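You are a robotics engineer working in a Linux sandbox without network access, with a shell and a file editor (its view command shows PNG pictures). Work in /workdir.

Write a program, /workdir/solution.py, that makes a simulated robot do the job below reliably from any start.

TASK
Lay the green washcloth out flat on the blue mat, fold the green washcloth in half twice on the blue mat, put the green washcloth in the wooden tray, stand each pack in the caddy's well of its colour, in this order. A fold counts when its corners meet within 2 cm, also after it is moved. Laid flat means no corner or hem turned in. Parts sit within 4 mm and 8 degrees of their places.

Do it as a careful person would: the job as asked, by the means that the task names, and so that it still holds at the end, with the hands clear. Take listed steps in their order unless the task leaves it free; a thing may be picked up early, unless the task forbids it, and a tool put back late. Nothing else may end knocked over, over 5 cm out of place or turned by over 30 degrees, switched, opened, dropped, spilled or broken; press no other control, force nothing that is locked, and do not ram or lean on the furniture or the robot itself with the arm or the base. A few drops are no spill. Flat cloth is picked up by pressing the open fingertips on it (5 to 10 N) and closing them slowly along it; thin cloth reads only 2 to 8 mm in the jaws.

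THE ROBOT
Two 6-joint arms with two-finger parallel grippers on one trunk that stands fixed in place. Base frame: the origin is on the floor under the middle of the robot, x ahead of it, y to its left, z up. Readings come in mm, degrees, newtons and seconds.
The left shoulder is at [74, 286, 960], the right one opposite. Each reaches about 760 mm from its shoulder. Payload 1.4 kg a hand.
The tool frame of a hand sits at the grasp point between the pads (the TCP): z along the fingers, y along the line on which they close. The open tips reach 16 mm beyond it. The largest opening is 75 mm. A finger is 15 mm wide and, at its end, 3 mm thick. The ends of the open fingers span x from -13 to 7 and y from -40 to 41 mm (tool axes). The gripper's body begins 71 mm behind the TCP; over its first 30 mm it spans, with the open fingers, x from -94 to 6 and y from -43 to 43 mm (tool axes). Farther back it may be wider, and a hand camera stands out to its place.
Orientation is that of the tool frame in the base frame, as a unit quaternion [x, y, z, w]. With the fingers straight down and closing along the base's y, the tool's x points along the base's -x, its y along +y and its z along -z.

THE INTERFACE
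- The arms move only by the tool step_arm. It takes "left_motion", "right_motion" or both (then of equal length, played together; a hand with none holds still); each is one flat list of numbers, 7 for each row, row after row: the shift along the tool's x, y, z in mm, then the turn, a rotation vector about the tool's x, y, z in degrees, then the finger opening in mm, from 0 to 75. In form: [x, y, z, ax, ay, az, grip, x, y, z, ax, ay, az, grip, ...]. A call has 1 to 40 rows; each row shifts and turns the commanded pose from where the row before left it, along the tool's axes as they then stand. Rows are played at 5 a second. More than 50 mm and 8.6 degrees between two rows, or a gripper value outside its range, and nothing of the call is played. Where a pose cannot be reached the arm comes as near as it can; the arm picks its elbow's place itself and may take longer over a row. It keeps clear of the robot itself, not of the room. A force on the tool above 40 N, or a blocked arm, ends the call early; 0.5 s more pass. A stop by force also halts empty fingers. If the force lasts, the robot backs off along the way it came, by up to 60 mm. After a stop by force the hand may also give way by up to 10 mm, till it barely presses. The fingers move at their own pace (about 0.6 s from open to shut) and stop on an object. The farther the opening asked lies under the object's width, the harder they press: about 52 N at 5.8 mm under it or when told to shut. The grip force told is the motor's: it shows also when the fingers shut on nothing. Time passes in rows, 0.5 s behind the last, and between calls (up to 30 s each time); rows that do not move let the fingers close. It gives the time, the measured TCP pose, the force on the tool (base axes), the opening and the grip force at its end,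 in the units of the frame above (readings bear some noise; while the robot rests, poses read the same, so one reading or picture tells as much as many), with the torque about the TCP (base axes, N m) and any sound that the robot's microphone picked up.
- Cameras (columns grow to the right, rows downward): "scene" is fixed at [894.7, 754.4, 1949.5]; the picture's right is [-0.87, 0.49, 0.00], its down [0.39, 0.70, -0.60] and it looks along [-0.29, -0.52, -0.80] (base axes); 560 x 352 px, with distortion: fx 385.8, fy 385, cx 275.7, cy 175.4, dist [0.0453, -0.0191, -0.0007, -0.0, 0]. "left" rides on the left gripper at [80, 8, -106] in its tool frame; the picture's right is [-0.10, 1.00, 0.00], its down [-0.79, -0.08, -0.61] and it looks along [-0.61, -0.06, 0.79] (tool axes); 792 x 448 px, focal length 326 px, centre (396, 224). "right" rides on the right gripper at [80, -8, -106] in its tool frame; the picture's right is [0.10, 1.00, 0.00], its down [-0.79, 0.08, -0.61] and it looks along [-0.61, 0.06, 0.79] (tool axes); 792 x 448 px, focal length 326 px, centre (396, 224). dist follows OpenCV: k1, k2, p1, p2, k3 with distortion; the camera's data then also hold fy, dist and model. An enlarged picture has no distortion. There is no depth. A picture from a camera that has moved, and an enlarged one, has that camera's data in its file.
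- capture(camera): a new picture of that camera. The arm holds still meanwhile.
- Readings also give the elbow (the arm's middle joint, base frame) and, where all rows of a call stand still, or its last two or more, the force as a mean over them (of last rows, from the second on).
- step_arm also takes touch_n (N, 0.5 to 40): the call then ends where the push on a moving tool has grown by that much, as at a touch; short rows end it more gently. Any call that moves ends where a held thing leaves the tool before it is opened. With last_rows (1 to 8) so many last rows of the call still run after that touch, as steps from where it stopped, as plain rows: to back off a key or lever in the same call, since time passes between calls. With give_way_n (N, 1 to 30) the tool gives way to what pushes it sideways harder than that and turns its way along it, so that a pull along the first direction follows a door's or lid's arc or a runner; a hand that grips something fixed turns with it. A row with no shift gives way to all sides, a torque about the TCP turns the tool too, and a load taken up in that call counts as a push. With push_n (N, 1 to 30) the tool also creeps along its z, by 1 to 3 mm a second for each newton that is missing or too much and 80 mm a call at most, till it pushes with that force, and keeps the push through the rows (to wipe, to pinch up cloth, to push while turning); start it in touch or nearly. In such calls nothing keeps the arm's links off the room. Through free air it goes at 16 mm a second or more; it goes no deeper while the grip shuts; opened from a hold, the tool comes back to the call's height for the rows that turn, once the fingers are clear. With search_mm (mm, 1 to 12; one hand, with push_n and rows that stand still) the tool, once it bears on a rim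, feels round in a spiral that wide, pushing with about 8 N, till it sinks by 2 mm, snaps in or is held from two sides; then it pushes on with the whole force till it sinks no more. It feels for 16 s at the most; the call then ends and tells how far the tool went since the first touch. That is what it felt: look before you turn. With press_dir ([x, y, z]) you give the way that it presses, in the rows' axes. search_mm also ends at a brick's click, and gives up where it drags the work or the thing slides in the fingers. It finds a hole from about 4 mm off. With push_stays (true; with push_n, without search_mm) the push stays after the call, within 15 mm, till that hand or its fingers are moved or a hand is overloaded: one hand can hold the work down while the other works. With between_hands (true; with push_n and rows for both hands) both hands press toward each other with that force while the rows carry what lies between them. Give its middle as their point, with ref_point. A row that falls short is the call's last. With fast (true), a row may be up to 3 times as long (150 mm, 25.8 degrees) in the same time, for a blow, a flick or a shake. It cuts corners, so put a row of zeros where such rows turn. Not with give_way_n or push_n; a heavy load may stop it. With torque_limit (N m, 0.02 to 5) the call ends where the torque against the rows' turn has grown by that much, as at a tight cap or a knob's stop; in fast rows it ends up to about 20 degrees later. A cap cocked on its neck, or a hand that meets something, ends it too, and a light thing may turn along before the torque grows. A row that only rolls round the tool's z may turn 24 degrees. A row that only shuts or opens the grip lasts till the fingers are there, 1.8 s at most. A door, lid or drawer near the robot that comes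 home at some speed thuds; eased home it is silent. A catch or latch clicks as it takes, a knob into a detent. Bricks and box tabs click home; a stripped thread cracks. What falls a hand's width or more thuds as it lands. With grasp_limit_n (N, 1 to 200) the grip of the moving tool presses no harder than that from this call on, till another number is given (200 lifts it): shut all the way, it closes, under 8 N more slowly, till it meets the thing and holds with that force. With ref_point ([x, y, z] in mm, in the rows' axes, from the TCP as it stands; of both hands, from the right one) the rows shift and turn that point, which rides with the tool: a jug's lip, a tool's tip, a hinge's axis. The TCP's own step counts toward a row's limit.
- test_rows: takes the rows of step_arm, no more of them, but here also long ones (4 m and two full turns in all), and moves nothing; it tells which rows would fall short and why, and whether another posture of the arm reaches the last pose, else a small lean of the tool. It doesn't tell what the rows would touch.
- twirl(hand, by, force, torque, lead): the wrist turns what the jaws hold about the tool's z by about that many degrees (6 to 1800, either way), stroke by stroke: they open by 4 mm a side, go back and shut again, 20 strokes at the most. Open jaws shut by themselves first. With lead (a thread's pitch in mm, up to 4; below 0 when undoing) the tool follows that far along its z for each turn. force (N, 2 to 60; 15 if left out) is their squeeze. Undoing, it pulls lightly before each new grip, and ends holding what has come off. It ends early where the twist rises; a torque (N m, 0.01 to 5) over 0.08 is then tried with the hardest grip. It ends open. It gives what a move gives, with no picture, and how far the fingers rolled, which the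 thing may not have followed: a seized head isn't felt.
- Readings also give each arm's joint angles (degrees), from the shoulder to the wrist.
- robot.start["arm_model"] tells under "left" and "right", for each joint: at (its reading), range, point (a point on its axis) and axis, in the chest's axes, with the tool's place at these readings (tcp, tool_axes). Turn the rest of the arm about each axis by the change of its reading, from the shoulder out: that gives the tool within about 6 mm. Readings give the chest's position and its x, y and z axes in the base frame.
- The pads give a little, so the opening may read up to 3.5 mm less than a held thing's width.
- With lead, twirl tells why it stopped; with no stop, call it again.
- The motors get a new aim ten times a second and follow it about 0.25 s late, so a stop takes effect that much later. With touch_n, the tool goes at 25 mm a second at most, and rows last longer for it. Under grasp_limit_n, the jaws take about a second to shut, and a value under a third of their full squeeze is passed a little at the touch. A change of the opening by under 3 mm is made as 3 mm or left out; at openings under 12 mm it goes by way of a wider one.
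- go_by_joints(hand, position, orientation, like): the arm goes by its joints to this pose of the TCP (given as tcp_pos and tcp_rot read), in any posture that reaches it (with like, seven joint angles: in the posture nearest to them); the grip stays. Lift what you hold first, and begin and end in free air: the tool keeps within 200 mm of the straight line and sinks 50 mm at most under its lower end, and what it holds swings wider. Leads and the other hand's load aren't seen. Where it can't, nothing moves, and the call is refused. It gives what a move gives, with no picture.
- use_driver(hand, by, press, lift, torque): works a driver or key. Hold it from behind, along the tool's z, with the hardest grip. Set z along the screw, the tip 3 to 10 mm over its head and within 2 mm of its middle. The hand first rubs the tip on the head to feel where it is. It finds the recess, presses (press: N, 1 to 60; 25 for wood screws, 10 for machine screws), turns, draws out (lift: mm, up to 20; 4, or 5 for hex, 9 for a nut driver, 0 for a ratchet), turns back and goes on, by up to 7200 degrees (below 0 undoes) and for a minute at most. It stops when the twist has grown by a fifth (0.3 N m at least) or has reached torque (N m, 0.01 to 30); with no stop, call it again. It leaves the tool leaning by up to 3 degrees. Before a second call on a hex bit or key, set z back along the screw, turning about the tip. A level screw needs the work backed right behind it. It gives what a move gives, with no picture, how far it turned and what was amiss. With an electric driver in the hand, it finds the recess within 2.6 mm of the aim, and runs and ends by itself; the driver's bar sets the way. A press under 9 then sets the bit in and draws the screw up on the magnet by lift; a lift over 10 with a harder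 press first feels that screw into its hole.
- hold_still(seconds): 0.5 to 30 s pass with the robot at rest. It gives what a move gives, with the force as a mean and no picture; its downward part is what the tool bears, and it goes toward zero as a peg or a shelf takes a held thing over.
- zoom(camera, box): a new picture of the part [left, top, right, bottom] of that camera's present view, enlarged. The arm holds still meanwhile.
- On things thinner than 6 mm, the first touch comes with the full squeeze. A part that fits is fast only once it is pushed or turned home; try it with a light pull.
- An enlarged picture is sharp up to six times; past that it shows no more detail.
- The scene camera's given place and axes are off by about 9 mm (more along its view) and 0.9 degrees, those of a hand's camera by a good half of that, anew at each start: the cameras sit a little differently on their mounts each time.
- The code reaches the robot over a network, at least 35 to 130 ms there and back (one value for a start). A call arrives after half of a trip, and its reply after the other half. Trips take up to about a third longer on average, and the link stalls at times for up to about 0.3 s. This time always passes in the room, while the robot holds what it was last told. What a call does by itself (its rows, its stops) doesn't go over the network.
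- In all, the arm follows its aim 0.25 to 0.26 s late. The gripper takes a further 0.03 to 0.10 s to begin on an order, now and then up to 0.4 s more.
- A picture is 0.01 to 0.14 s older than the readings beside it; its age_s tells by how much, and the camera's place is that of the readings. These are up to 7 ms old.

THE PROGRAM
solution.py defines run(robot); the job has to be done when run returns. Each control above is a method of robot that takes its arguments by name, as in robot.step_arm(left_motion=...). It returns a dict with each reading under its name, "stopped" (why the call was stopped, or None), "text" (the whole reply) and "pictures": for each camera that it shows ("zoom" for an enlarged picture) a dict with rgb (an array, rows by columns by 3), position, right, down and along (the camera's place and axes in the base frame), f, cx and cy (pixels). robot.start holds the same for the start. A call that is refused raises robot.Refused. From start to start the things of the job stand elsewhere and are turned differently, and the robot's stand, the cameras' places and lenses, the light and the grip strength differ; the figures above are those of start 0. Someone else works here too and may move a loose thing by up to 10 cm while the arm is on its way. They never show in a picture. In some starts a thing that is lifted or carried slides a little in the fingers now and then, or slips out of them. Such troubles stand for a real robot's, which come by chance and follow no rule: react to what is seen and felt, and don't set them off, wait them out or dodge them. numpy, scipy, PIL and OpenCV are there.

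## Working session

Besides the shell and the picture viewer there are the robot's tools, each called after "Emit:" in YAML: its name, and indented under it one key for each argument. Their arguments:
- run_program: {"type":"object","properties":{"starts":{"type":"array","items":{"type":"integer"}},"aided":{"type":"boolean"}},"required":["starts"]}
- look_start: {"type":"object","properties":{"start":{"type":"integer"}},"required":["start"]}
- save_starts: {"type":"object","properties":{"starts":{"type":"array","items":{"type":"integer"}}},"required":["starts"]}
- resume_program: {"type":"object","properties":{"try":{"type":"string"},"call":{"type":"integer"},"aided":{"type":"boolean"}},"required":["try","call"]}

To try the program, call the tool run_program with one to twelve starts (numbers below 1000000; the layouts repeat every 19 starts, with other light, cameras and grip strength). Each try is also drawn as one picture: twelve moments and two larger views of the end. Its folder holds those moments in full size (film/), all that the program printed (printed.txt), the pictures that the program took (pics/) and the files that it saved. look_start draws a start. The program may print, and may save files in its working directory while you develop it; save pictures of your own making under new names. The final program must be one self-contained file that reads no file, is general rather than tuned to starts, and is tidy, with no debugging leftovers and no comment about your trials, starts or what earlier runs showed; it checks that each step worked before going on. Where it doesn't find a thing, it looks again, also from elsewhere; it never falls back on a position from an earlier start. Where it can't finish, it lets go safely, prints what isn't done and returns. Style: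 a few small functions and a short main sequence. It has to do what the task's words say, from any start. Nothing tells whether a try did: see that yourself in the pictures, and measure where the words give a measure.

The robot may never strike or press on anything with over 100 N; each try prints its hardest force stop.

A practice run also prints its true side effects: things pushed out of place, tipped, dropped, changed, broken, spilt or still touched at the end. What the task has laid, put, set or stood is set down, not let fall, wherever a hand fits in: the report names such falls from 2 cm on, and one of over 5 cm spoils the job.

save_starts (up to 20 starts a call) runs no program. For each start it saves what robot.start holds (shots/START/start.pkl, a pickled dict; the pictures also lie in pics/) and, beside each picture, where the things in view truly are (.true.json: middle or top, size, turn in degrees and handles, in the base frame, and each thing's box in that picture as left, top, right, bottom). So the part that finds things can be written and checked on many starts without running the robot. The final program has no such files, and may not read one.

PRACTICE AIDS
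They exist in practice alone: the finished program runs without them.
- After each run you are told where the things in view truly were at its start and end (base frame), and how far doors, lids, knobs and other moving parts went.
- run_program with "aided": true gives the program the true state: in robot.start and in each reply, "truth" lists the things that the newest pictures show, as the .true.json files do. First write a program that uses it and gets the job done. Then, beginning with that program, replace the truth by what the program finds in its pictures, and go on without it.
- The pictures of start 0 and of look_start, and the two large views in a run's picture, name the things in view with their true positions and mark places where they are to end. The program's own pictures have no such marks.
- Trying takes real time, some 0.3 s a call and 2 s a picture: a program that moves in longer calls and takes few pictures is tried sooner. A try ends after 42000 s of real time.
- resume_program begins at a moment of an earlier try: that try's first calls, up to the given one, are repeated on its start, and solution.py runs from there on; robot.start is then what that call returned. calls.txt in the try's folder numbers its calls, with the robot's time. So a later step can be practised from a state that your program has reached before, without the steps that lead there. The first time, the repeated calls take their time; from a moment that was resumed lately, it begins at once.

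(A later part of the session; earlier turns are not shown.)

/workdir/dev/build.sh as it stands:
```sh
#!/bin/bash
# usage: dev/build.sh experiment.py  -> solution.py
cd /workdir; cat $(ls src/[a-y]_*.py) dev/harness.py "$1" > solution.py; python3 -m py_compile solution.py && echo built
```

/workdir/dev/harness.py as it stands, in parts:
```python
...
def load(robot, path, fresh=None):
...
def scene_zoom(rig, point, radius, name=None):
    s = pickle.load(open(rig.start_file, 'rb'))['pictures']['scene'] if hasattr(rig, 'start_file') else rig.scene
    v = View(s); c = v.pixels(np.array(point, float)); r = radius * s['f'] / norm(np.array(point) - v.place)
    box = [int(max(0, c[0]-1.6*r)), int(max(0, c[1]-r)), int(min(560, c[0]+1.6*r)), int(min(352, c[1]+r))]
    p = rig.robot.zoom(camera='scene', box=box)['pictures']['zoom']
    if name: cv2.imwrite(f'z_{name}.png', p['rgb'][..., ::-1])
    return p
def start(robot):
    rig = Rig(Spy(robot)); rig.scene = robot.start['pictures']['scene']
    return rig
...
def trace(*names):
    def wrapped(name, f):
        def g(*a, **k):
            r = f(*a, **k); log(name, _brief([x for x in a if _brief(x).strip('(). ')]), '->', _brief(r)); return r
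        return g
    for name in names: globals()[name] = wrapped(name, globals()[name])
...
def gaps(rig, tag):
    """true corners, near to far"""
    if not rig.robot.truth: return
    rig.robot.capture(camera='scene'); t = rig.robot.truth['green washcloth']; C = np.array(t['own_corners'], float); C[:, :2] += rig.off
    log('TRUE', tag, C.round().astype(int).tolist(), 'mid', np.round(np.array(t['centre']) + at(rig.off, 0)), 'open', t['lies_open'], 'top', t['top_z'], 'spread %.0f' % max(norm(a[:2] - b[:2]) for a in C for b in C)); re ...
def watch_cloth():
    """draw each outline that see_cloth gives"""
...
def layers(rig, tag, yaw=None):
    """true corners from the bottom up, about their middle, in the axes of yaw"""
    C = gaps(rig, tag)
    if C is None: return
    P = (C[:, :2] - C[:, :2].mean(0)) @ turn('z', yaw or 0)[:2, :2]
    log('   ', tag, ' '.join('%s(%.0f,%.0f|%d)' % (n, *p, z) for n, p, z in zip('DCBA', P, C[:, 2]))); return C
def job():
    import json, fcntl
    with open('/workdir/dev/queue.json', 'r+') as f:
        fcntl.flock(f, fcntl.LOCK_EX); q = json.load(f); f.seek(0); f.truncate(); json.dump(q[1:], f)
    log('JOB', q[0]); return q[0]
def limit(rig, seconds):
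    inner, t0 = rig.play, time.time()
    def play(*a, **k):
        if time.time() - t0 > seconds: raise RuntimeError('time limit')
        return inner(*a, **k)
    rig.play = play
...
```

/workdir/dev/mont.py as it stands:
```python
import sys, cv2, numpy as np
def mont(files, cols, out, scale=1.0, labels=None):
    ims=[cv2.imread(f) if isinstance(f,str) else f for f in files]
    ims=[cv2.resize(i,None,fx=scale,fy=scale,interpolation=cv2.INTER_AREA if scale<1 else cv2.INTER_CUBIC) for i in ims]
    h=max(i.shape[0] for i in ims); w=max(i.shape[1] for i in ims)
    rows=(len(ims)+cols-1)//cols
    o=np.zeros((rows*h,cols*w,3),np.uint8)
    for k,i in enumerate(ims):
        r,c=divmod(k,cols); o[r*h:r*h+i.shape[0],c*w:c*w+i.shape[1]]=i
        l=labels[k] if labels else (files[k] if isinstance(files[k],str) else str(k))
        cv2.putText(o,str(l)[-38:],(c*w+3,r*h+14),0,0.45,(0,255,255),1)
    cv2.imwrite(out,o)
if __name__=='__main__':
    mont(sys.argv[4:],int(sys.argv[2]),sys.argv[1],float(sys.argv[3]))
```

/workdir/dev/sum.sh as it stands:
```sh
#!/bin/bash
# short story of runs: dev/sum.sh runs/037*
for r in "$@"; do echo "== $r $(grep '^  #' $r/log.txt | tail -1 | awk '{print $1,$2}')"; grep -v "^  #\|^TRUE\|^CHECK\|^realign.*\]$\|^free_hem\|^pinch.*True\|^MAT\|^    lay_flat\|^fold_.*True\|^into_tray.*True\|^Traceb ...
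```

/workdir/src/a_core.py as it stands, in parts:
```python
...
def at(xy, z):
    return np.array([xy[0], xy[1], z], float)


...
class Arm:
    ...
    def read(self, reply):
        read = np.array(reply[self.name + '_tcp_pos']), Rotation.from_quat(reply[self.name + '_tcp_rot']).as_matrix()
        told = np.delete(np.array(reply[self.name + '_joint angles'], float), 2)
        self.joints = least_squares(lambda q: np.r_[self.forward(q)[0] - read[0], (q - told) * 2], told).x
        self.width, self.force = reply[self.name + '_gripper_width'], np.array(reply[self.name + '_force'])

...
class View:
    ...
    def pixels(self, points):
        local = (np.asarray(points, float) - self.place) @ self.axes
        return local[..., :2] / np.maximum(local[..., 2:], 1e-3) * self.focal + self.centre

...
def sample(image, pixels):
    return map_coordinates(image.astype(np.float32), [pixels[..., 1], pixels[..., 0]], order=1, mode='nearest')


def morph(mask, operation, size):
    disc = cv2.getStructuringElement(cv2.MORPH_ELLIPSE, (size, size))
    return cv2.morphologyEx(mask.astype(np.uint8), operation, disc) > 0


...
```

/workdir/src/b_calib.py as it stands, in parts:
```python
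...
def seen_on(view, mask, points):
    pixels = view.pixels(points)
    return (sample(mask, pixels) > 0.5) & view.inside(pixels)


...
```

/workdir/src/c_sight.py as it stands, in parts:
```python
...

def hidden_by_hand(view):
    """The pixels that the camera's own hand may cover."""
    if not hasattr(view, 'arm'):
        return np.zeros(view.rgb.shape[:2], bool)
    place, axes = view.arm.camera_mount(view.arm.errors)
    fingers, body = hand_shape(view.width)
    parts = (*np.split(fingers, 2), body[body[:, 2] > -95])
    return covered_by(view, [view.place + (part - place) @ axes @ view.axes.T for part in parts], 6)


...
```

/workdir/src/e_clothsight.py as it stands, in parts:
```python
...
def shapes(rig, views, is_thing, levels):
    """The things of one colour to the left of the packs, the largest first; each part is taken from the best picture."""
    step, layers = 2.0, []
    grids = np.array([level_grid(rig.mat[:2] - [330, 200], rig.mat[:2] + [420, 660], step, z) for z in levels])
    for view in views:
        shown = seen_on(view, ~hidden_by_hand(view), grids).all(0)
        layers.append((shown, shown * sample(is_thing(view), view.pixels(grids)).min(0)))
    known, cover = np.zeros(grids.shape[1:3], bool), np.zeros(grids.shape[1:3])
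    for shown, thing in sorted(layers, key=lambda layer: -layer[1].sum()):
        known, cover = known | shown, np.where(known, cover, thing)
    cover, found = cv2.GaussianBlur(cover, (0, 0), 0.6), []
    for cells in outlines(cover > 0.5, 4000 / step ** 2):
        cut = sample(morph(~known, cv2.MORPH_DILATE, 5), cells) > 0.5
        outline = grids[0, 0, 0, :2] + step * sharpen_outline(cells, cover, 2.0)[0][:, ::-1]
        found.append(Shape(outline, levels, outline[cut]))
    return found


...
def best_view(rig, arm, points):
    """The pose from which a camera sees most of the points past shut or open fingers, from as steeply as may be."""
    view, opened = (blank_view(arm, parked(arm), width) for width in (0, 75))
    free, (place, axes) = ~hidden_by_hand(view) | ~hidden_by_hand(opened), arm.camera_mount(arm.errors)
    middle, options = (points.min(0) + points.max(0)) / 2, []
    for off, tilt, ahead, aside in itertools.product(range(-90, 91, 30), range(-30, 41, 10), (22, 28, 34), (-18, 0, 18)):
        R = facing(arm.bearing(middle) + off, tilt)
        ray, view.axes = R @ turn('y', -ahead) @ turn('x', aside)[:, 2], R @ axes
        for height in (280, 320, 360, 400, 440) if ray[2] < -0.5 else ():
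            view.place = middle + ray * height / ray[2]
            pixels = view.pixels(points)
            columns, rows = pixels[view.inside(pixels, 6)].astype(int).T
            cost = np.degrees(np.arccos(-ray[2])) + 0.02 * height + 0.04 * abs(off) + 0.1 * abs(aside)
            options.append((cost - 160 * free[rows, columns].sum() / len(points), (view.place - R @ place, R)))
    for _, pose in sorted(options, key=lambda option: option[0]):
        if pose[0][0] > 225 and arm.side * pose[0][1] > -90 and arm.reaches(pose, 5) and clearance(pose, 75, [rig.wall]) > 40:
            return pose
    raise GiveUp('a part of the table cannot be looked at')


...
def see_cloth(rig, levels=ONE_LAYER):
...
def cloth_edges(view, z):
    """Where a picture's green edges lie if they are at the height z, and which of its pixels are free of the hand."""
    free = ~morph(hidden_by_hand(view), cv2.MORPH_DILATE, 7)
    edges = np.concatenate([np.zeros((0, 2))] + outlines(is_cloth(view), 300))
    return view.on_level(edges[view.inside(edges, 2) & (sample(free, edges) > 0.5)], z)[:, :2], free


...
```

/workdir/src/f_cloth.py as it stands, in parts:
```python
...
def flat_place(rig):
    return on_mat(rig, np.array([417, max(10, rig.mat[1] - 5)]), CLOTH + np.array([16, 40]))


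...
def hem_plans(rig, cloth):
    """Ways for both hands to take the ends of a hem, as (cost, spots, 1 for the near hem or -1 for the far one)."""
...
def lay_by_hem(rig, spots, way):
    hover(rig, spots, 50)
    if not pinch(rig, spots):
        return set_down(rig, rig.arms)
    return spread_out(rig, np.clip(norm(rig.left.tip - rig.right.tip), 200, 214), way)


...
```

```bash
cd /workdir
W=150 dev/sum.sh runs/038*
```

```text
== runs/038_start0 #265 t=577.2
SEE 1 S([517.9, 230.2] [196.1, 219.5] yaw 0.3 a 0.48 u 0) v2 lack 64.7 fill 0.715 [762.0, 744.0, 750.0, 744.0] 0.42 spread 229
drag (left ([517.7, 139.5] R(-51,3)) ([564.4, -129.6, 783.5] R(-65,48))) -> True
SEE 2 S([564.0, 16.0] [291.2, 255.8] yaw -40.3 a 0.86 u 0) v2 lack 76.2 fill 0.747 [744.0, 745.0, 762.0, 745.0] 0.82 spread 364
lay_by_hem ({left:([538.3, 182.1] R(-47,6)) right:([413.4, -0.6] R(-23,0))} 1) -> True
SEE 3 S([501.8, -81.9] [259.7, 271.4] yaw -3.9 a 1.00 u 0) v2 lack 18.6 fill 0.916 [744.0, 745.0, 747.0, 744.0] 0.98 spread 360
lay_by_hem ({left:([398.3, 40.6] R(-14,0)) right:([389.8, -178.0] R(10,0))} 1) -> True
SEE 4 S([506.5, -75.4] [257.7, 261.6] yaw 0.2 a 1.01 u 0) v2 lack 9.2 fill 0.963 [744.0, 745.0, 747.0, 744.0] 0.99 spread 362
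    fold_once D(12,127|750) C(2,127|744) B(-9,-132|744) A(-6,-121|750)
SEE 5 S([472.1, -65.9] [135.9, 264.4] yaw -2.1 a 0.53 u 0) v2 lack 8.3 fill 0.952 [750.0, 744.0, 744.0, 750.0] 0.52 spread 260
slide (S([472.1, -65.9] [135.9, 264.4] yaw -2.1 a 0.53 u 0) [512.7, -104.9] 26.05) -> True
fold_again  -> False
    fold_again D(-45,118|750) C(-53,113|744) B(50,-121|744) A(48,-110|750)
SEE 6 S([514.5, -108.3] [134.6, 273.5] yaw 22.3 a 0.52 u 0) v2 lack 22.7 fill 0.916 [750.0, 744.0, 744.0, 750.0] 0.52 spread 258
SEE 7 S([516.1, -111.8] [136.1, 278.1] yaw 22.2 a 0.54 u 0) v2 lack 24.6 fill 0.914 [750.0, 744.0, 744.0, 750.0] 0.52 spread 258
drag (left ([424.6, -20.5] R(-21,3)) ([472.7, 301.1, 784.0] R(-66,0))) -> True
SEE 8 S([480.4, 187.3] [140.6, 268.1] yaw -19.2 a 0.53 u 0) v2 lack 13.9 fill 0.905 [761.0, 750.0, 744.0, 749.0] 0.52 spread 249
drag (right ([396.5, 106.1] R(24,12)) ([568.3, -143.4, 785.0] R(69,12))) -> True
SEE 9 S([549.4, -39.7] [140.3, 277.3] yaw 37.6 a 0.54 u 0) v2 lack 18.8 fill 0.896 [756.0, 746.0, 752.0, 755.0] 0.51 spread 245
drag (left ([437.7, 18.5] R(-1,0)) ([472.7, 301.1, 784.0] R(-46,0))) -> True
SEE 10 S([499.2, 198.3] [149.5, 268.2] yaw -11.6 a 0.53 u 0) v2 lack 43.0 fill 0.846 [754.0, 748.0, 749.0, 750.0] 0.5 spread 252
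drag (left ([523.1, 75.6] R(-67,12)) ([564.1, -129.7, 783.5] R(-63,48))) -> True
SEE 11 S([549.5, -18.7] [159.1, 274.9] yaw -8.5 a 0.61 u 0) v2 lack 17.0 fill 0.899 [748.0, 744.0, 750.0, 751.0] 0.55 spread 272
lay_by_hem ({left:([504.2, 94.5] R(-17,6)) right:([483.3, -129.6] R(7,0))} 1) -> True
SEE 12 S([461.5, -71.0] [163.2, 267.0] yaw -5.6 a 0.59 u 0) v2 lack 22.4 fill 0.870 [748.0, 748.0, 746.0, 755.0] 0.56 spread 259
lay_by_hem ({left:([407.7, 36.4] R(-14,0)) right:([403.7, -170.5] R(10,0))} 1) -> True
SEE 13 S([465.0, -80.4] [170.6, 271.6] yaw -5.2 a 0.60 u 0) v2 lack 31.5 fill 0.829 [749.0, 744.0, 747.0, 750.0] 0.56 spread 261
lay_by_hem ({left:([408.1, 32.4] R(-12,0)) right:([411.2, -176.9] R(12,0))} 1) -> True
SEE 14 S([463.5, -78.3] [174.3, 269.8] yaw -7.4 a 0.60 u 0) v2 lack 34.5 fill 0.819 [747.0, 744.0, 746.0, 752.0] 0.56 spread 264
drag (left ([545.0, 22.2] R(34,33)) ([472.7, 301.1, 784.0] R(79,0))) -> True
SEE 15 S([482.1, 176.2] [180.8, 274.0] yaw 42.1 a 0.64 u 0) v2 lack 25.1 fill 0.831 [746.0, 742.0, 746.0, 750.0] 0.61 spread 289
RuntimeError: time limit
== runs/038_start3 #258 t=609.4
SEE 1 S([468.3, 402.0] [200.6, 219.6] yaw 4.4 a 0.50 u 0) v2 lack 54.6 fill 0.733 [765.0, 743.0, 743.0, 744.0] 0.46 spread 237
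drag (left ([464.6, 313.2] R(-74,0)) ([529.2, -21.6, 785.3] R(-79,24))) -> True
SEE 2 S([536.3, 128.4] [273.7, 257.4] yaw -43.1 a 0.86 u 0) v2 lack 73.8 fill 0.786 [744.0, 746.0, 755.0, 745.0] 0.83 spread 366
drag (left ([525.7, 291.6] R(-90,0)) ([433.5, 447.0, 784.0] R(-59,0))) -> True
SEE 3 S([496.5, 300.4] [258.1, 265.5] yaw -21.7 a 0.85 u 0) v2 lack 63.6 fill 0.804 [756.0, 745.0, 745.0, 744.0] 0.83 spread 368
drag (left ([356.7, 249.9] R(19,0)) ([531.6, -22.4, 785.3] R(79,21))) -> True
SEE 4 S([528.3, 120.0] [264.1, 263.7] yaw -41.0 a 0.99 u 0) v2 lack 12.5 fill 0.921 [748.0, 745.0, 749.0, 747.0] 0.98 spread 360
lay_by_hem ({left:([515.5, 277.0] R(-51,0)) right:([374.3, 102.5] R(-27,6))} 1) -> True
SEE 5 S([478.8, 44.9] [259.9, 256.6] yaw 1.6 a 0.99 u 0) v2 lack 16.5 fill 0.961 [744.0, 744.0, 744.0, 745.0] 0.99 spread 363
lay_by_hem ({left:([363.2, 150.1] R(-11,0)) right:([368.7, -68.3] R(13,0))} 1) -> True
SEE 6 S([485.0, 45.9] [259.2, 257.6] yaw 0.5 a 0.99 u 0) v2 lack 12.0 fill 0.953 [744.0, 744.0, 744.0, 745.0] 0.98 spread 363
lay_by_hem ({left:([371.6, 146.8] R(-11,0)) right:([373.0, -66.6] R(13,0))} 1) -> True
SEE 7 S([484.1, 44.9] [260.4, 256.8] yaw 0.3 a 1.00 u 0) v2 lack 13.6 fill 0.964 [745.0, 744.0, 744.0, 745.0] 0.99 spread 364
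drag (left ([594.7, 144.0] R(54,36)) ([433.5, 447.0, 784.0] R(-261,0))) -> True
SEE 8 S([470.6, 307.4] [259.6, 259.4] yaw -25.5 a 0.99 u 0) v2 lack 13.2 fill 0.947 [745.0, 741.0, 750.0, 745.0] 0.97 spread 364
drag (right ([324.1, 259.5] R(42,36)) ([526.8, -29.9, 785.1] R(27,15))) -> True
SEE 9 S([528.1, 113.5] [259.3, 260.4] yaw 43.3 a 0.98 u 0) v2 lack 13.1 fill 0.940 [746.0, 745.0, 750.0, 744.0] 0.98 spread 358
drag (right ([374.5, 112.3] R(4,12)) ([527.0, -30.3, 785.1] R(34,15))) -> True
SEE 10 S([541.6, 89.9] [214.3, 266.3] yaw -43.1 a 0.57 u 0) v2 lack 91.1 fill 0.645 [745.0, 744.0, 767.0, 745.0] 0.58 spread 258
drag (left ([516.7, 188.2] R(-38,0)) ([433.5, 447.0, 784.0] R(-72,0))) -> True
SEE 11 S([463.4, 300.5] [258.6, 262.7] yaw -31.2 a 0.98 u 0) v2 lack 13.7 fill 0.935 [743.0, 744.0, 747.0, 746.0] 0.97 spread 367
lay_by_hem ({left:([313.9, 268.8] R(45,0)) right:([500.4, 146.3] R(69,39))} 1) -> True
SEE 12 S([480.4, 40.4] [256.2, 257.2] yaw -1.3 a 0.96 u 0) v2 lack 29.0 fill 0.937 [744.0, 747.0, 745.0, 744.0] 0.95 spread 363
lay_by_hem ({left:([372.9, 145.5] R(-14,0)) right:([366.2, -68.3] R(10,0))} 1) -> True
SEE 13 S([482.0, 39.0] [255.2, 258.0] yaw 0.0 a 0.96 u 0) v2 lack 25.6 fill 0.945 [744.0, 744.0, 748.0, 744.0] 0.94 spread 361
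lay_by_hem ({left:([370.6, 147.8] R(-12,0)) right:([370.8, -70.2] R(12,0))} 1) -> True
SEE 14 S([482.4, 52.5] [259.9, 257.3] yaw 3.7 a 0.98 u 0) v2 lack 13.1 fill 0.950 [744.0, 745.0, 750.0, 744.0] 0.99 spread 366
drag (left ([585.9, 170.2] R(50,21)) ([433.5, 447.0, 784.0] R(-265,0))) -> True
RuntimeError: time limit
== runs/038_start6 #218 t=423.8
SEE 1 S([443.8, 359.7] [184.7, 208.2] yaw 21.2 a 0.40 u 0) v2 lack 55.9 fill 0.675 [766.0, 743.0, 747.0, 763.0] 0.36 spread 230
drag (left ([487.9, 283.9] R(-28,0)) ([510.1, -53.9, 785.3] R(-73,24))) -> True
SEE 2 S([471.6, 90.8] [265.7, 260.9] yaw -38.8 a 0.80 u 0) v2 lack 80.0 fill 0.741 [746.0, 746.0, 754.0, 744.0] 0.79 spread 363
lay_by_hem ({left:([618.0, 100.5] R(-26,27)) right:([486.7, -69.8] R(-50,0))} -1) -> True
SEE 3 S([462.9, 4.8] [246.3, 258.5] yaw 2.0 a 0.88 u 0) v2 lack 23.4 fill 0.887 [744.0, 744.0, 744.0, 744.0] 0.86 spread 338
lay_by_hem ({left:([563.6, 118.5] R(14,15)) right:([570.6, -98.7] R(-10,21))} -1) -> True
SEE 4 S([462.8, 1.9] [264.1, 259.8] yaw 1.5 a 1.00 u 0) v3 lack 11.6 fill 0.941 [744.0, 744.0, 744.0, 744.0] 0.99 spread 359
lay_by_hem ({left:([351.0, 111.1] R(-11,0)) right:([355.8, -111.9] R(13,0))} 1) -> True
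SEE 5 S([463.3, 10.9] [258.9, 257.2] yaw -1.5 a 0.99 u 0) v3 lack 8.5 fill 0.960 [744.0, 744.0, 744.0, 744.0] 0.98 spread 356
fold_once  -> False
    fold_once D(-131,118|744) C(122,133|745) B(131,-125|744) A(-122,-126|747)
SEE 6 S([466.8, 13.7] [259.3, 257.2] yaw -0.4 a 1.00 u 0) v3 lack 9.1 fill 0.963 [744.0, 745.0, 744.0, 747.0] 0.98 spread 357
    fold_once D(5,121|750) C(3,127|745) B(-1,-131|745) A(-7,-118|751)
SEE 7 S([438.4, 13.7] [132.5, 267.0] yaw -3.7 a 0.51 u 0) v2 lack 14.1 fill 0.929 [750.0, 745.0, 745.0, 751.0] 0.51 spread 258
    fold_again D(2,-6|750) C(-1,-7|744) B(1,1|762) A(-3,11|755)
SEE 8 S([431.0, 75.4] [133.3, 139.3] yaw 5.7 a 0.27 u 0) v2 lack 8.0 fill 0.943 [750.0, 744.0, 762.0, 755.0] 0.28 spread 18
    into_tray D(10,2|757) C(-1,7|748) B(-2,-8|771) A(-8,-1|762)
SEE 9 S([687.0, 315.6] [134.7, 147.8] yaw -11.3 a 0.28 u 0) v2 lack 16.3 fill 0.892 [757.0, 748.0, 771.0, 762.0] 0.26 spread 19
== runs/038_start9 #220 t=549.7
SEE 1 S([463.7, 188.5] [205.3, 248.9] yaw -6.0 a 0.56 u 0) v2 lack 51.9 fill 0.704 [747.0, 743.0, 743.0, 744.0] 0.52 spread 256
drag (right ([400.0, 91.8] R(74,12)) ([555.0, -188.0, 784.0] R(-241,0))) -> True
SEE 2 S([530.3, -32.8] [267.1, 259.7] yaw -34.4 a 0.84 u 0) v2 lack 77.7 fill 0.785 [743.0, 744.0, 752.0, 744.0] 0.81 spread 361
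lay_by_hem ({left:([501.5, 122.3] R(-45,0)) right:([380.9, -65.6] R(-21,0))} 1) -> True
SEE 3 S([512.5, -126.1] [262.2, 261.3] yaw -1.9 a 1.01 u 0) v2 lack 12.4 fill 0.954 [746.0, 744.0, 744.0, 744.0] 0.99 spread 359
lay_by_hem ({left:([403.0, -19.3] R(-13,0)) right:([397.3, -231.4] R(11,0))} 1) -> True
SEE 4 S([485.2, -105.0] [257.8, 262.1] yaw 10.6 a 0.92 u 0) v2 lack 36.8 fill 0.882 [747.0, 744.0, 745.0, 744.0] 0.91 spread 348
lay_by_hem ({left:([388.2, -10.4] R(-10,0)) right:([393.6, -219.8] R(14,0))} 1) -> True
SEE 5 S([493.3, -114.6] [235.9, 279.2] yaw 3.9 a 0.90 u 0) v2 lack 20.8 fill 0.880 [750.0, 744.0, 744.0, 744.0] 0.84 spread 325
drag (right ([387.5, -16.8] R(-36,0)) ([553.4, -188.3, 784.6] R(9,6))) -> True
SEE 6 S([563.9, -170.2] [162.0, 330.2] yaw -37.1 a 0.49 u 0) v2 lack 94.4 fill 0.587 [759.0, 778.0, 744.0, 759.0] 0.43 spread 309
drag (right ([432.5, -250.4] R(31,0)) ([447.6, 247.1, 783.1] R(31,51))) -> True
SEE 7 S([519.6, 181.7] [139.6, 280.6] yaw -10.3 a 0.36 u 0) v2 lack 92.1 fill 0.599 [771.0, 770.0, 776.0, 775.0] 0.31 spread 253
drag (right ([448.3, 73.3] R(33,15)) ([554.8, -188.8, 784.3] R(78,3))) -> True
SEE 8 S([551.1, -76.8] [133.6, 267.2] yaw 33.6 a 0.34 u 0) v1 lack 93.6 fill 0.618 [771.0, 775.0, 768.0, 774.0] 0.31 spread 252
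drag (left ([453.1, -7.8] R(-56,6)) ([458.3, 253.5, 784.0] R(-91,0))) -> True
SEE 9 S([494.1, 166.4] [137.6, 279.7] yaw -0.1 a 0.35 u 0) v2 lack 97.8 fill 0.591 [772.0, 769.0, 773.0, 766.0] 0.31 spread 256
drag (right ([444.7, 48.2] R(43,12)) ([555.0, -188.0, 784.0] R(88,0))) -> True
SEE 10 S([565.2, -50.8] [201.3, 285.2] yaw 39.3 a 0.59 u 0) v2 lack 113.2 fill 0.658 [744.0, 744.0, 751.0, 751.0] 0.52 spread 254
lay_by_hem ({left:([427.4, -13.6] R(29,0)) right:([578.4, -198.0] R(53,15))} 1) -> True
SEE 11 S([484.1, -115.0] [208.3, 272.0] yaw 1.3 a 0.70 u 0) v2 lack 77.6 fill 0.801 [744.0, 744.0, 754.0, 751.0] 0.64 spread 256
lay_by_hem ({left:([394.4, -4.4] R(-10,0)) right:([403.3, -229.8] R(14,0))} 1) -> True
SEE 12 S([475.4, -118.5] [208.2, 271.2] yaw 5.5 a 0.75 u 0) v2 lack 38.5 fill 0.858 [744.0, 746.0, 756.0, 751.0] 0.71 spread 301
RuntimeError: time limit
```

```bash
cd /workdir; python3 dev/mont.py /tmp/m.png 4 1.0 runs/038_start3/t_0[567].png runs/038_start3/t_1[23].png runs/038_start9/t_0[345].png runs/038_start6/t_0[34].png runs/038_start0/t_0[36].png
```

```text
(no output)
```

View /tmp/m.png

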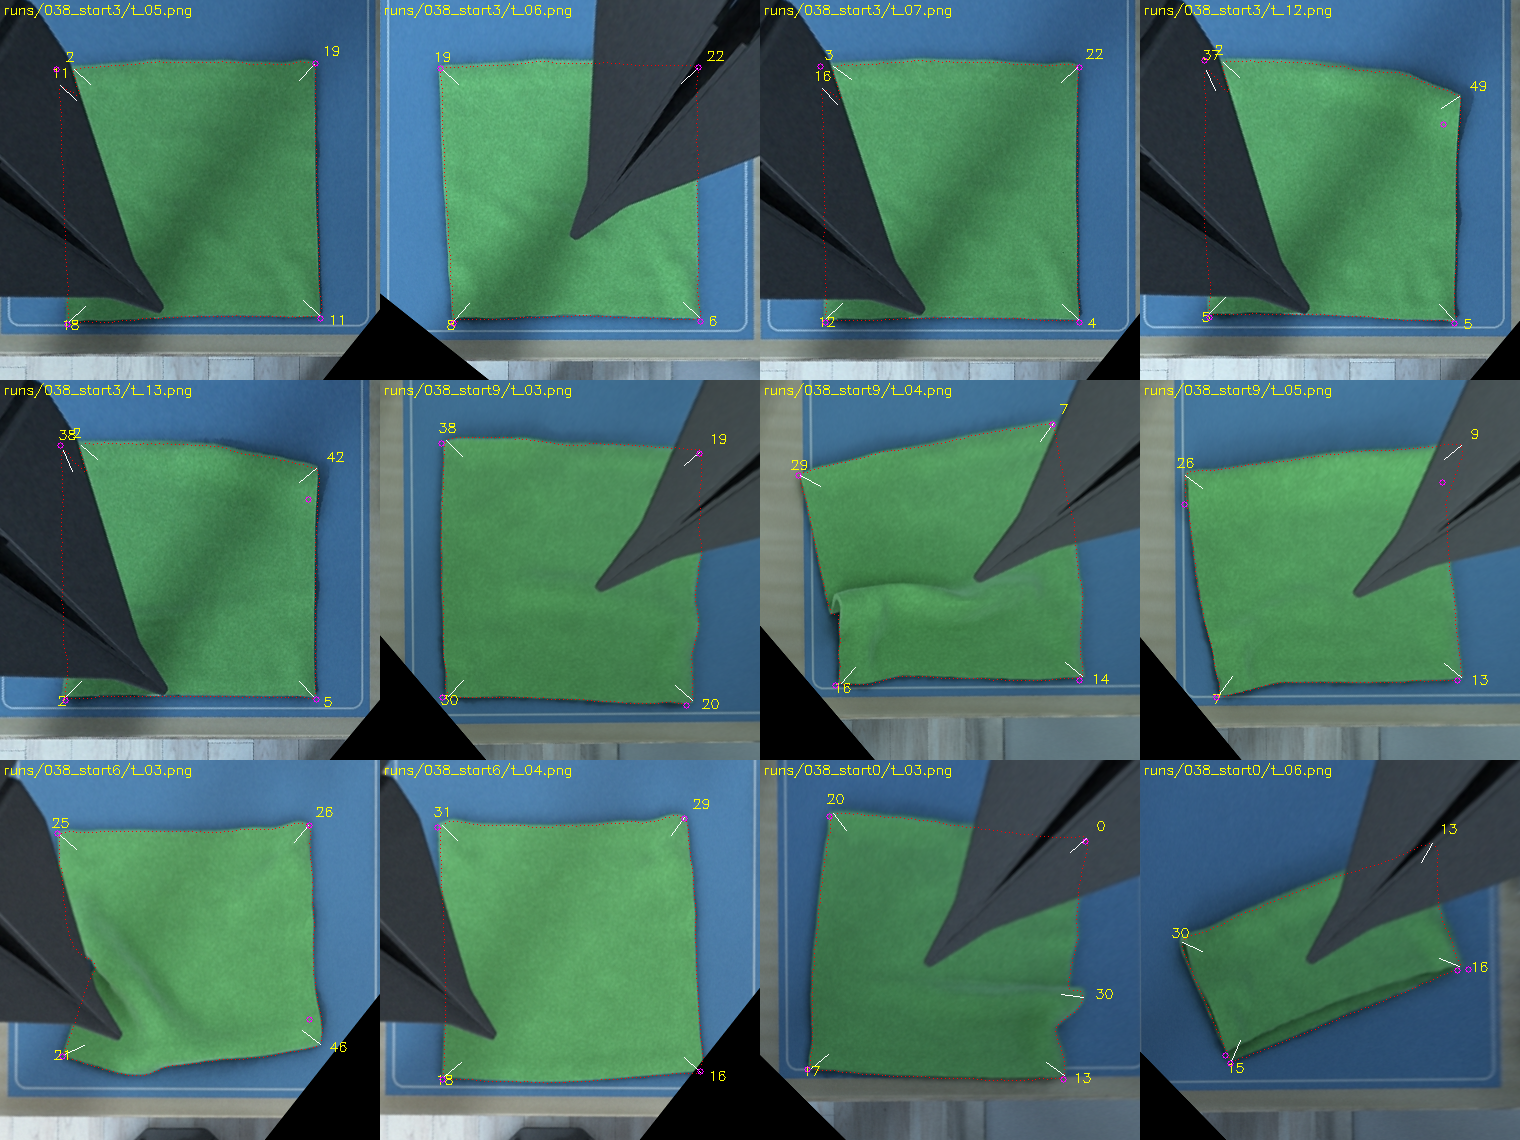

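```bash
cd /workdir; python3 - <<'E'
p='src/e_clothsight.py'; s=open(p).read()
s=s.replace('''        shown = seen_on(view, ~hidden_by_hand(view), grids).all(0)
        layers.append((shown, shown * sample(is_thing(view), view.pixels(grids)).min(0)))
''','''        thing = is_thing(view)
        shown = seen_on(view, ~hidden_by_hand(view, 18) | thing & ~hidden_by_hand(view, 0), grids).all(0)
        layers.append((shown, shown * sample(thing, view.pixels(grids)).min(0)))
''')
open(p,'w').write(s)
p='src/c_sight.py'; s=open(p).read()
s=s.replace("def hidden_by_hand(view):","def hidden_by_hand(view, margin=6):").replace("for part in parts], 6)","for part in parts], margin)")
open(p,'w').write(s)
p='src/e_clothsight.py'; s=open(p).read()
s=s.replace("~hidden_by_hand(view) | ~hidden_by_hand(opened)","~hidden_by_hand(view, 18) | ~hidden_by_hand(opened, 18)")
s=s.replace("free = ~morph(hidden_by_hand(view), cv2.MORPH_DILATE, 7)","free = ~hidden_by_hand(view, 12)")
open(p,'w').write(s)
E
grep -n "SEE 3 \|SEE 4 " -B1 runs/038_start9/log.txt | cut -c1-100; sed -n '/SEE 3 /,/SEE 4 /p' runs/038_start9/log.txt | grep step_arm | cut -c1-170; grep CHECK runs/038_*/log.txt
cat > dev/e26.py <<'E'
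watch_cloth(); trace('lay_by_hem','pinch')
def run(robot):
    global carry_together
    j=job(); rig,_=load(robot,j['ck'],fresh=j['n']); limit(rig,700)
    rig.scene=pickle.load(open('/workdir/shots/%d/start.pkl'%j['start'],'rb'))['pictures']['scene']
    inner=carry_together
    def stepwise(rig,grips,stops,step=25.0):
        ok=inner(rig,grips,stops[:5],step)
        for k,s in enumerate(stops[5:]):
            ok=inner(rig,grips,[s],step); scene_zoom(rig,at(flat_place(rig),850),170,'%d'%k); gaps(rig,'stop %s'%(s,))
        return ok
    carry_together=stepwise
    c=see_cloth(rig); plan=min(hem_plans(rig,c),key=lambda p:p[0]); lay_by_hem(rig,*plan[1:]); see_cloth(rig)
E
dev/build.sh dev/e26.py
```

```text
78-  #70 t=157.7 rt=0.8 capture  {'camera': 'left'}
79:SEE 3 S([512.5, -126.1] [262.2, 261.3] yaw -1.9 a 1.01 u 0) views 2 lack 12.4 fill 0.954 [[385, 2
--
95-  #84 t=199.2 rt=0.6 capture  {'camera': 'left'}
96:SEE 4 S([485.2, -105.0] [257.8, 262.1] yaw 10.6 a 0.92 u 0) views 2 lack 36.8 fill 0.882 [[370, 1
  #71 t=160.5 rt=1.6 step_arm 10  l:[412.9, -32.0, 837.9] F[-2.1, 1.6, -1.0] w50.2 r:[407.6, -230.7, 832.4] F[2.3, -0.3, -0.3] w50.2
  #72 t=162.2 rt=1.1 step_arm 5  l:[411.2, -31.8, 788.3] F[-2.0, 2.1, 0.0] w50.2 r:[405.0, -232.4, 783.3] F[0.3, -0.2, 0.7] w50.2
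  #73 t=164.0 rt=3.4 step_arm 6  l:[411.6, -32.3, 761.6] F[0.1, -0.2, 6.1] w49.8 r:[404.3, -231.4, 758.4] F[-0.6, 0.1, 6.8] w50.2
  #74 t=169.1 rt=17.1 step_arm 13  l:[410.2, -46.1, 762.2] F[-0.7, -1.9, 6.2] w5.0 r:[402.8, -223.8, 757.9] F[-1.5, 2.0, 7.1] w4.0
  #75 t=170.6 rt=9.1 step_arm 4  l:[407.6, -53.1, 774.1] F[0.8, -2.0, -0.6] w5.0 r:[402.7, -219.2, 768.3] F[-0.2, -0.2, 0.1] w4.0
  #76 t=179.7 rt=41.9 step_arm 40  l:[402.5, -40.9, 764.2] F[1.6, -1.2, 1.9] w5.0 r:[405.4, -213.0, 764.3] F[0.4, -1.0, 0.7] w4.0
  #77 t=180.4 rt=3.1 step_arm 1  l:[402.0, -40.9, 764.1] F[2.0, -2.9, 2.0] w5.0 r:[403.8, -213.2, 762.7] F[0.0, 0.5, 0.4] w4.0
  #78 t=191.8 rt=30.8 step_arm 5  l:[401.2, -35.9, 763.3] F[0.6, -0.1, 1.6] w30.4 r:[401.4, -215.3, 760.3] F[0.6, 0.4, 0.4] w30.0
  #79 t=194.0 rt=3.7 step_arm 8  l:[401.7, -31.8, 872.4] F[0.4, -0.5, -0.8] w30.4 r:[406.5, -215.0, 870.1] F[-0.6, -0.6, -0.7] w30.0
  #81 t=196.8 rt=1.8 step_arm 10  l:[378.6, -22.0, 939.7] F[-0.1, 0.7, 0.3] w0.0 r:[305.8, -381.6, 999.8] F[-1.1, 0.7, 0.1] w30.0
  #83 t=199.2 rt=1.4 step_arm 5  l:[378.8, -21.9, 939.8] F[0.2, -0.2, 0.2] w74.9
runs/038_start0/log.txt:CHECKPOINT lay_flat1 35
runs/038_start0/log.txt:CHECKPOINT fold_once1 88
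runs/038_start0/log.txt:CHECKPOINT fold_again1 115
runs/038_start0/log.txt:CHECKPOINT lay_flat2 126
runs/038_start3/log.txt:CHECKPOINT lay_flat1 37
runs/038_start6/log.txt:CHECKPOINT lay_flat1 35
runs/038_start6/log.txt:CHECKPOINT fold_once1 108
runs/038_start6/log.txt:CHECKPOINT fold_once2 144
runs/038_start6/log.txt:CHECKPOINT fold_again1 171
runs/038_start6/log.txt:CHECKPOINT into_tray1 190
runs/038_start9/log.txt:CHECKPOINT lay_flat1 33
built
```

```bash
cd /workdir; echo '[{"ck":"/workdir/runs/038_start9/ck_lay_flat1.pkl","n":70,"start":9}]' > dev/queue.json; grep -h -A1 "step_arm 1 " runs/038_*/log.txt | grep "step_arm 5" | awk '{print $3}' | tr '\n' ' '
```

```text
rt=21.4 rt=24.4 rt=9.1 rt=55.7 rt=22.8 rt=48.6 rt=15.7 rt=37.8 rt=4.8 rt=16.7 rt=30.8 rt=21.6 rt=9.8 rt=29.8 
```

Emit:
resume_program:
  try: "runs/038_start9"
  call: 70
  aided: true

```text
start 9: the program ran to its end; ended at 213 s after 39 calls; force stops 0; side effects: none; picture: runs/039_start9/film.png
truly, at the start (base frame, mm): green washcloth middle [489.0, 192.0, 754.0], its own corners [[566.0, 170.0, 747.0], [550.0, 104.0, 743.0], [408.0, 71.0, 743.0], [411.0, 319.0, 744.0]], 52% lying open; blue mat top [578.0, -150.0, 741.0], turned -90.0 degrees; towel basket top [755.0, 177.0, 745.0], turned -114.0 degrees; baby shampoo bottle middle [409.0, -637.0, 795.0], turned 147.0 degrees; hair rinse bottle middle [527.0, -533.0, 790.0], turned -137.0 degrees; curl spray can middle [450.0, -504.0, 792.0], turned -86.0 degrees; hair butter jar middle [479.0, -626.0, 767.0], turned -103.0 degrees; scalp oil bottle middle [505.0, -476.0, 775.0], turned 17.0 degrees; hair foam bottle middle [430.0, -416.0, 782.0], turned 100.0 degrees
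truly, at the end (base frame, mm): green washcloth middle [492.0, -105.0, 746.0], its own corners [[366.0, 4.0, 747.0], [591.0, 42.0, 744.0], [637.0, -213.0, 745.0], [382.0, -245.0, 744.0]], 95% lying open; blue mat top [578.0, -150.0, 741.0], turned -90.0 degrees; towel basket top [755.0, 177.0, 745.0], turned -114.0 degrees; baby shampoo bottle middle [409.0, -637.0, 795.0], turned 147.0 degrees; hair rinse bottle middle [527.0, -533.0, 790.0], turned -137.0 degrees; curl spray can middle [450.0, -504.0, 792.0], turned -86.0 degrees; hair butter jar middle [479.0, -626.0, 767.0], turned -103.0 degrees; scalp oil bottle middle [505.0, -476.0, 775.0], turned 17.0 degrees; hair foam bottle middle [430.0, -416.0, 782.0], turned 100.0 degrees; white hair wash caddy middle [638.0, -460.0, 755.0], turned -90.0 degrees
```

```bash
cd /workdir; grep "TRUE\|SEE\|step_arm" runs/039_start9/log.txt | sed 's/np.float64//g' | cut -c1-200; python3 dev/mont.py /tmp/m.png 3 0.9 runs/039_start9/z_*.png
```

```text
  #74 t=160.7 rt=0.8 step_arm 3  l:[391.6, -39.8, 936.4] F[1.8, -1.6, -0.3] w0.0 r:[307.0, -383.8, 1001.4] F[1.8, 0.5, 0.8] w30.4
  #76 t=163.2 rt=1.3 step_arm 5  l:[392.9, -40.4, 937.0] F[0.2, -0.8, -0.3] w74.9
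SEE 1 S([512.9, -125.8] [263.2, 261.2] yaw -1.7 a 1.01 u 0) views 2 lack 11.0 fill 0.952 [[385, 2], [639, 3], [629, -255], [377, -242]] [746.0, 744.0, 744.0, 744.0] 0.99 spread 359
  #78 t=166.0 rt=1.6 step_arm 10  l:[410.4, -31.0, 833.6] F[-2.3, 2.3, -0.7] w50.2 r:[406.8, -231.3, 830.8] F[-0.5, -0.4, -0.8] w50.2
  #79 t=167.6 rt=1.0 step_arm 5  l:[409.4, -30.8, 786.6] F[-1.3, 1.3, -0.6] w50.2 r:[403.6, -232.2, 783.1] F[-0.9, 0.1, 0.2] w50.2
  #80 t=168.9 rt=0.9 step_arm 4  r:[409.6, -230.8, 785.4] F[0.5, 0.8, 0.2] w50.2
  #81 t=170.7 rt=3.1 step_arm 6  l:[409.2, -31.9, 761.4] F[-0.5, 0.3, 5.4] w49.8 r:[407.5, -231.5, 758.6] F[0.6, -0.5, 5.3] w50.2
  #82 t=180.1 rt=40.8 step_arm 13  l:[408.2, -45.0, 761.8] F[0.5, -1.7, 6.0] w5.0 r:[405.6, -224.1, 757.8] F[-0.7, 0.6, 5.5] w5.9
  #83 t=181.5 rt=6.0 step_arm 4  l:[404.0, -51.2, 773.6] F[-2.1, 1.2, 0.1] w5.0 r:[406.9, -220.9, 770.9] F[0.9, 0.4, -0.5] w5.6
  #84 t=185.3 rt=13.7 step_arm 16  l:[526.0, -24.1, 1031.0] F[1.8, -2.9, 1.2] w5.0 r:[534.1, -214.2, 1033.7] F[1.8, 0.7, 0.6] w5.6
  #85 t=187.6 rt=8.6 step_arm 8  l:[669.8, -17.9, 1028.7] F[0.2, -1.1, 0.2] w5.0 r:[673.0, -211.6, 1016.3] F[-2.9, 0.4, -0.2] w5.3
TRUE stop (array([ 680. , -116.4]), (0.5220361918156938), 1002.0) [[653, -13, 986], [694, 48, 847], [686, -203, 807], [660, -214, 984]] mid [682. -91. 937.] open 0.14 top 1036.0 spread 264
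  #88 t=191.1 rt=11.0 step_arm 13  l:[627.8, -23.0, 994.3] F[-2.5, 1.9, -1.3] w5.0 r:[632.9, -211.1, 988.9] F[1.8, 0.0, 1.6] w5.3
TRUE stop (array([ 635. , -116.8]), (0.5220361918156938), 968.0) [[606, -13, 956], [663, 42, 810], [673, -209, 778], [616, -216, 959]] mid [646. -96. 903.] open 0.16 top 1002.0 spread 262
  #91 t=193.9 rt=9.8 step_arm 10  l:[520.5, -32.2, 886.6] F[-1.3, 0.2, 0.1] w5.0 r:[526.2, -213.9, 880.9] F[2.5, 0.8, 0.8] w5.3
TRUE stop (array([ 520. , -117.9]), (0.5220361918156938), 865.0) [[490, -14, 863], [582, 46, 744], [629, -207, 745], [496, -220, 862]] mid [543. -99. 801.] open 0.4 top 892.0 spread 280
  #94 t=195.9 rt=6.8 step_arm 6  l:[436.7, -37.3, 803.7] F[-2.8, 1.6, 0.1] w5.0 r:[445.5, -214.7, 801.5] F[3.0, 1.4, -0.4] w5.3
TRUE stop (array([ 435. , -118.7]), (0.5220361918156938), 788.0) [[405, -15, 791], [581, 46, 744], [628, -207, 745], [416, -221, 785]] mid [ 497. -100.  756.] open 0.73 top 804.0 spread 314
  #97 t=197.2 rt=5.6 step_arm 3  l:[401.7, -40.2, 778.4] F[1.4, -1.9, -0.3] w5.0 r:[408.1, -214.7, 774.7] F[1.9, 0.7, -0.2] w5.3
TRUE stop (array([ 397., -119.]), (0.5220361918156938), 760.0) [[378, -15, 766], [581, 46, 744], [627, -208, 744], [378, -220, 758]] mid [ 487. -100.  749.] open 0.84 top 780.0 spread 335
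  #100 t=198.3 rt=3.9 step_arm 2  l:[402.1, -40.1, 770.1] F[-0.5, 0.5, 1.3] w5.0 r:[405.1, -214.7, 761.7] F[0.5, 0.4, 1.2] w5.3
TRUE stop (array([ 397., -119.]), (0.5220361918156938), 748.0) [[378, -16, 759], [581, 46, 744], [626, -209, 744], [376, -220, 746]] mid [ 486. -100.  747.] open 0.84 top 773.0 spread 336
  #103 t=205.0 rt=26.7 step_arm 5  l:[399.2, -34.7, 763.5] F[1.0, -0.9, 1.4] w30.4 r:[405.0, -215.5, 761.3] F[0.0, -1.1, -0.1] w29.7
  #104 t=207.2 rt=4.3 step_arm 8  l:[400.5, -31.8, 868.6] F[-0.8, 0.1, -1.2] w30.4 r:[405.6, -216.6, 869.7] F[0.6, 0.4, 0.0] w29.7
  #106 t=210.0 rt=1.8 step_arm 10  l:[374.5, -21.6, 938.2] F[0.1, 0.3, -0.1] w0.0 r:[305.3, -384.2, 1002.0] F[-1.3, 1.3, -0.9] w29.7
  #108 t=212.5 rt=1.4 step_arm 5  l:[374.6, -21.6, 938.4] F[0.2, 0.7, -0.4] w74.9
SEE 2 S([483.0, -103.8] [256.4, 265.5] yaw 8.5 a 0.97 u 0) views 2 lack 21.7 fill 0.915 [[356, 8], [581, 46], [627, -209], [372, -241]] [747.0, 744.0, 745.0, 744.0] 0.95 spread 355
```

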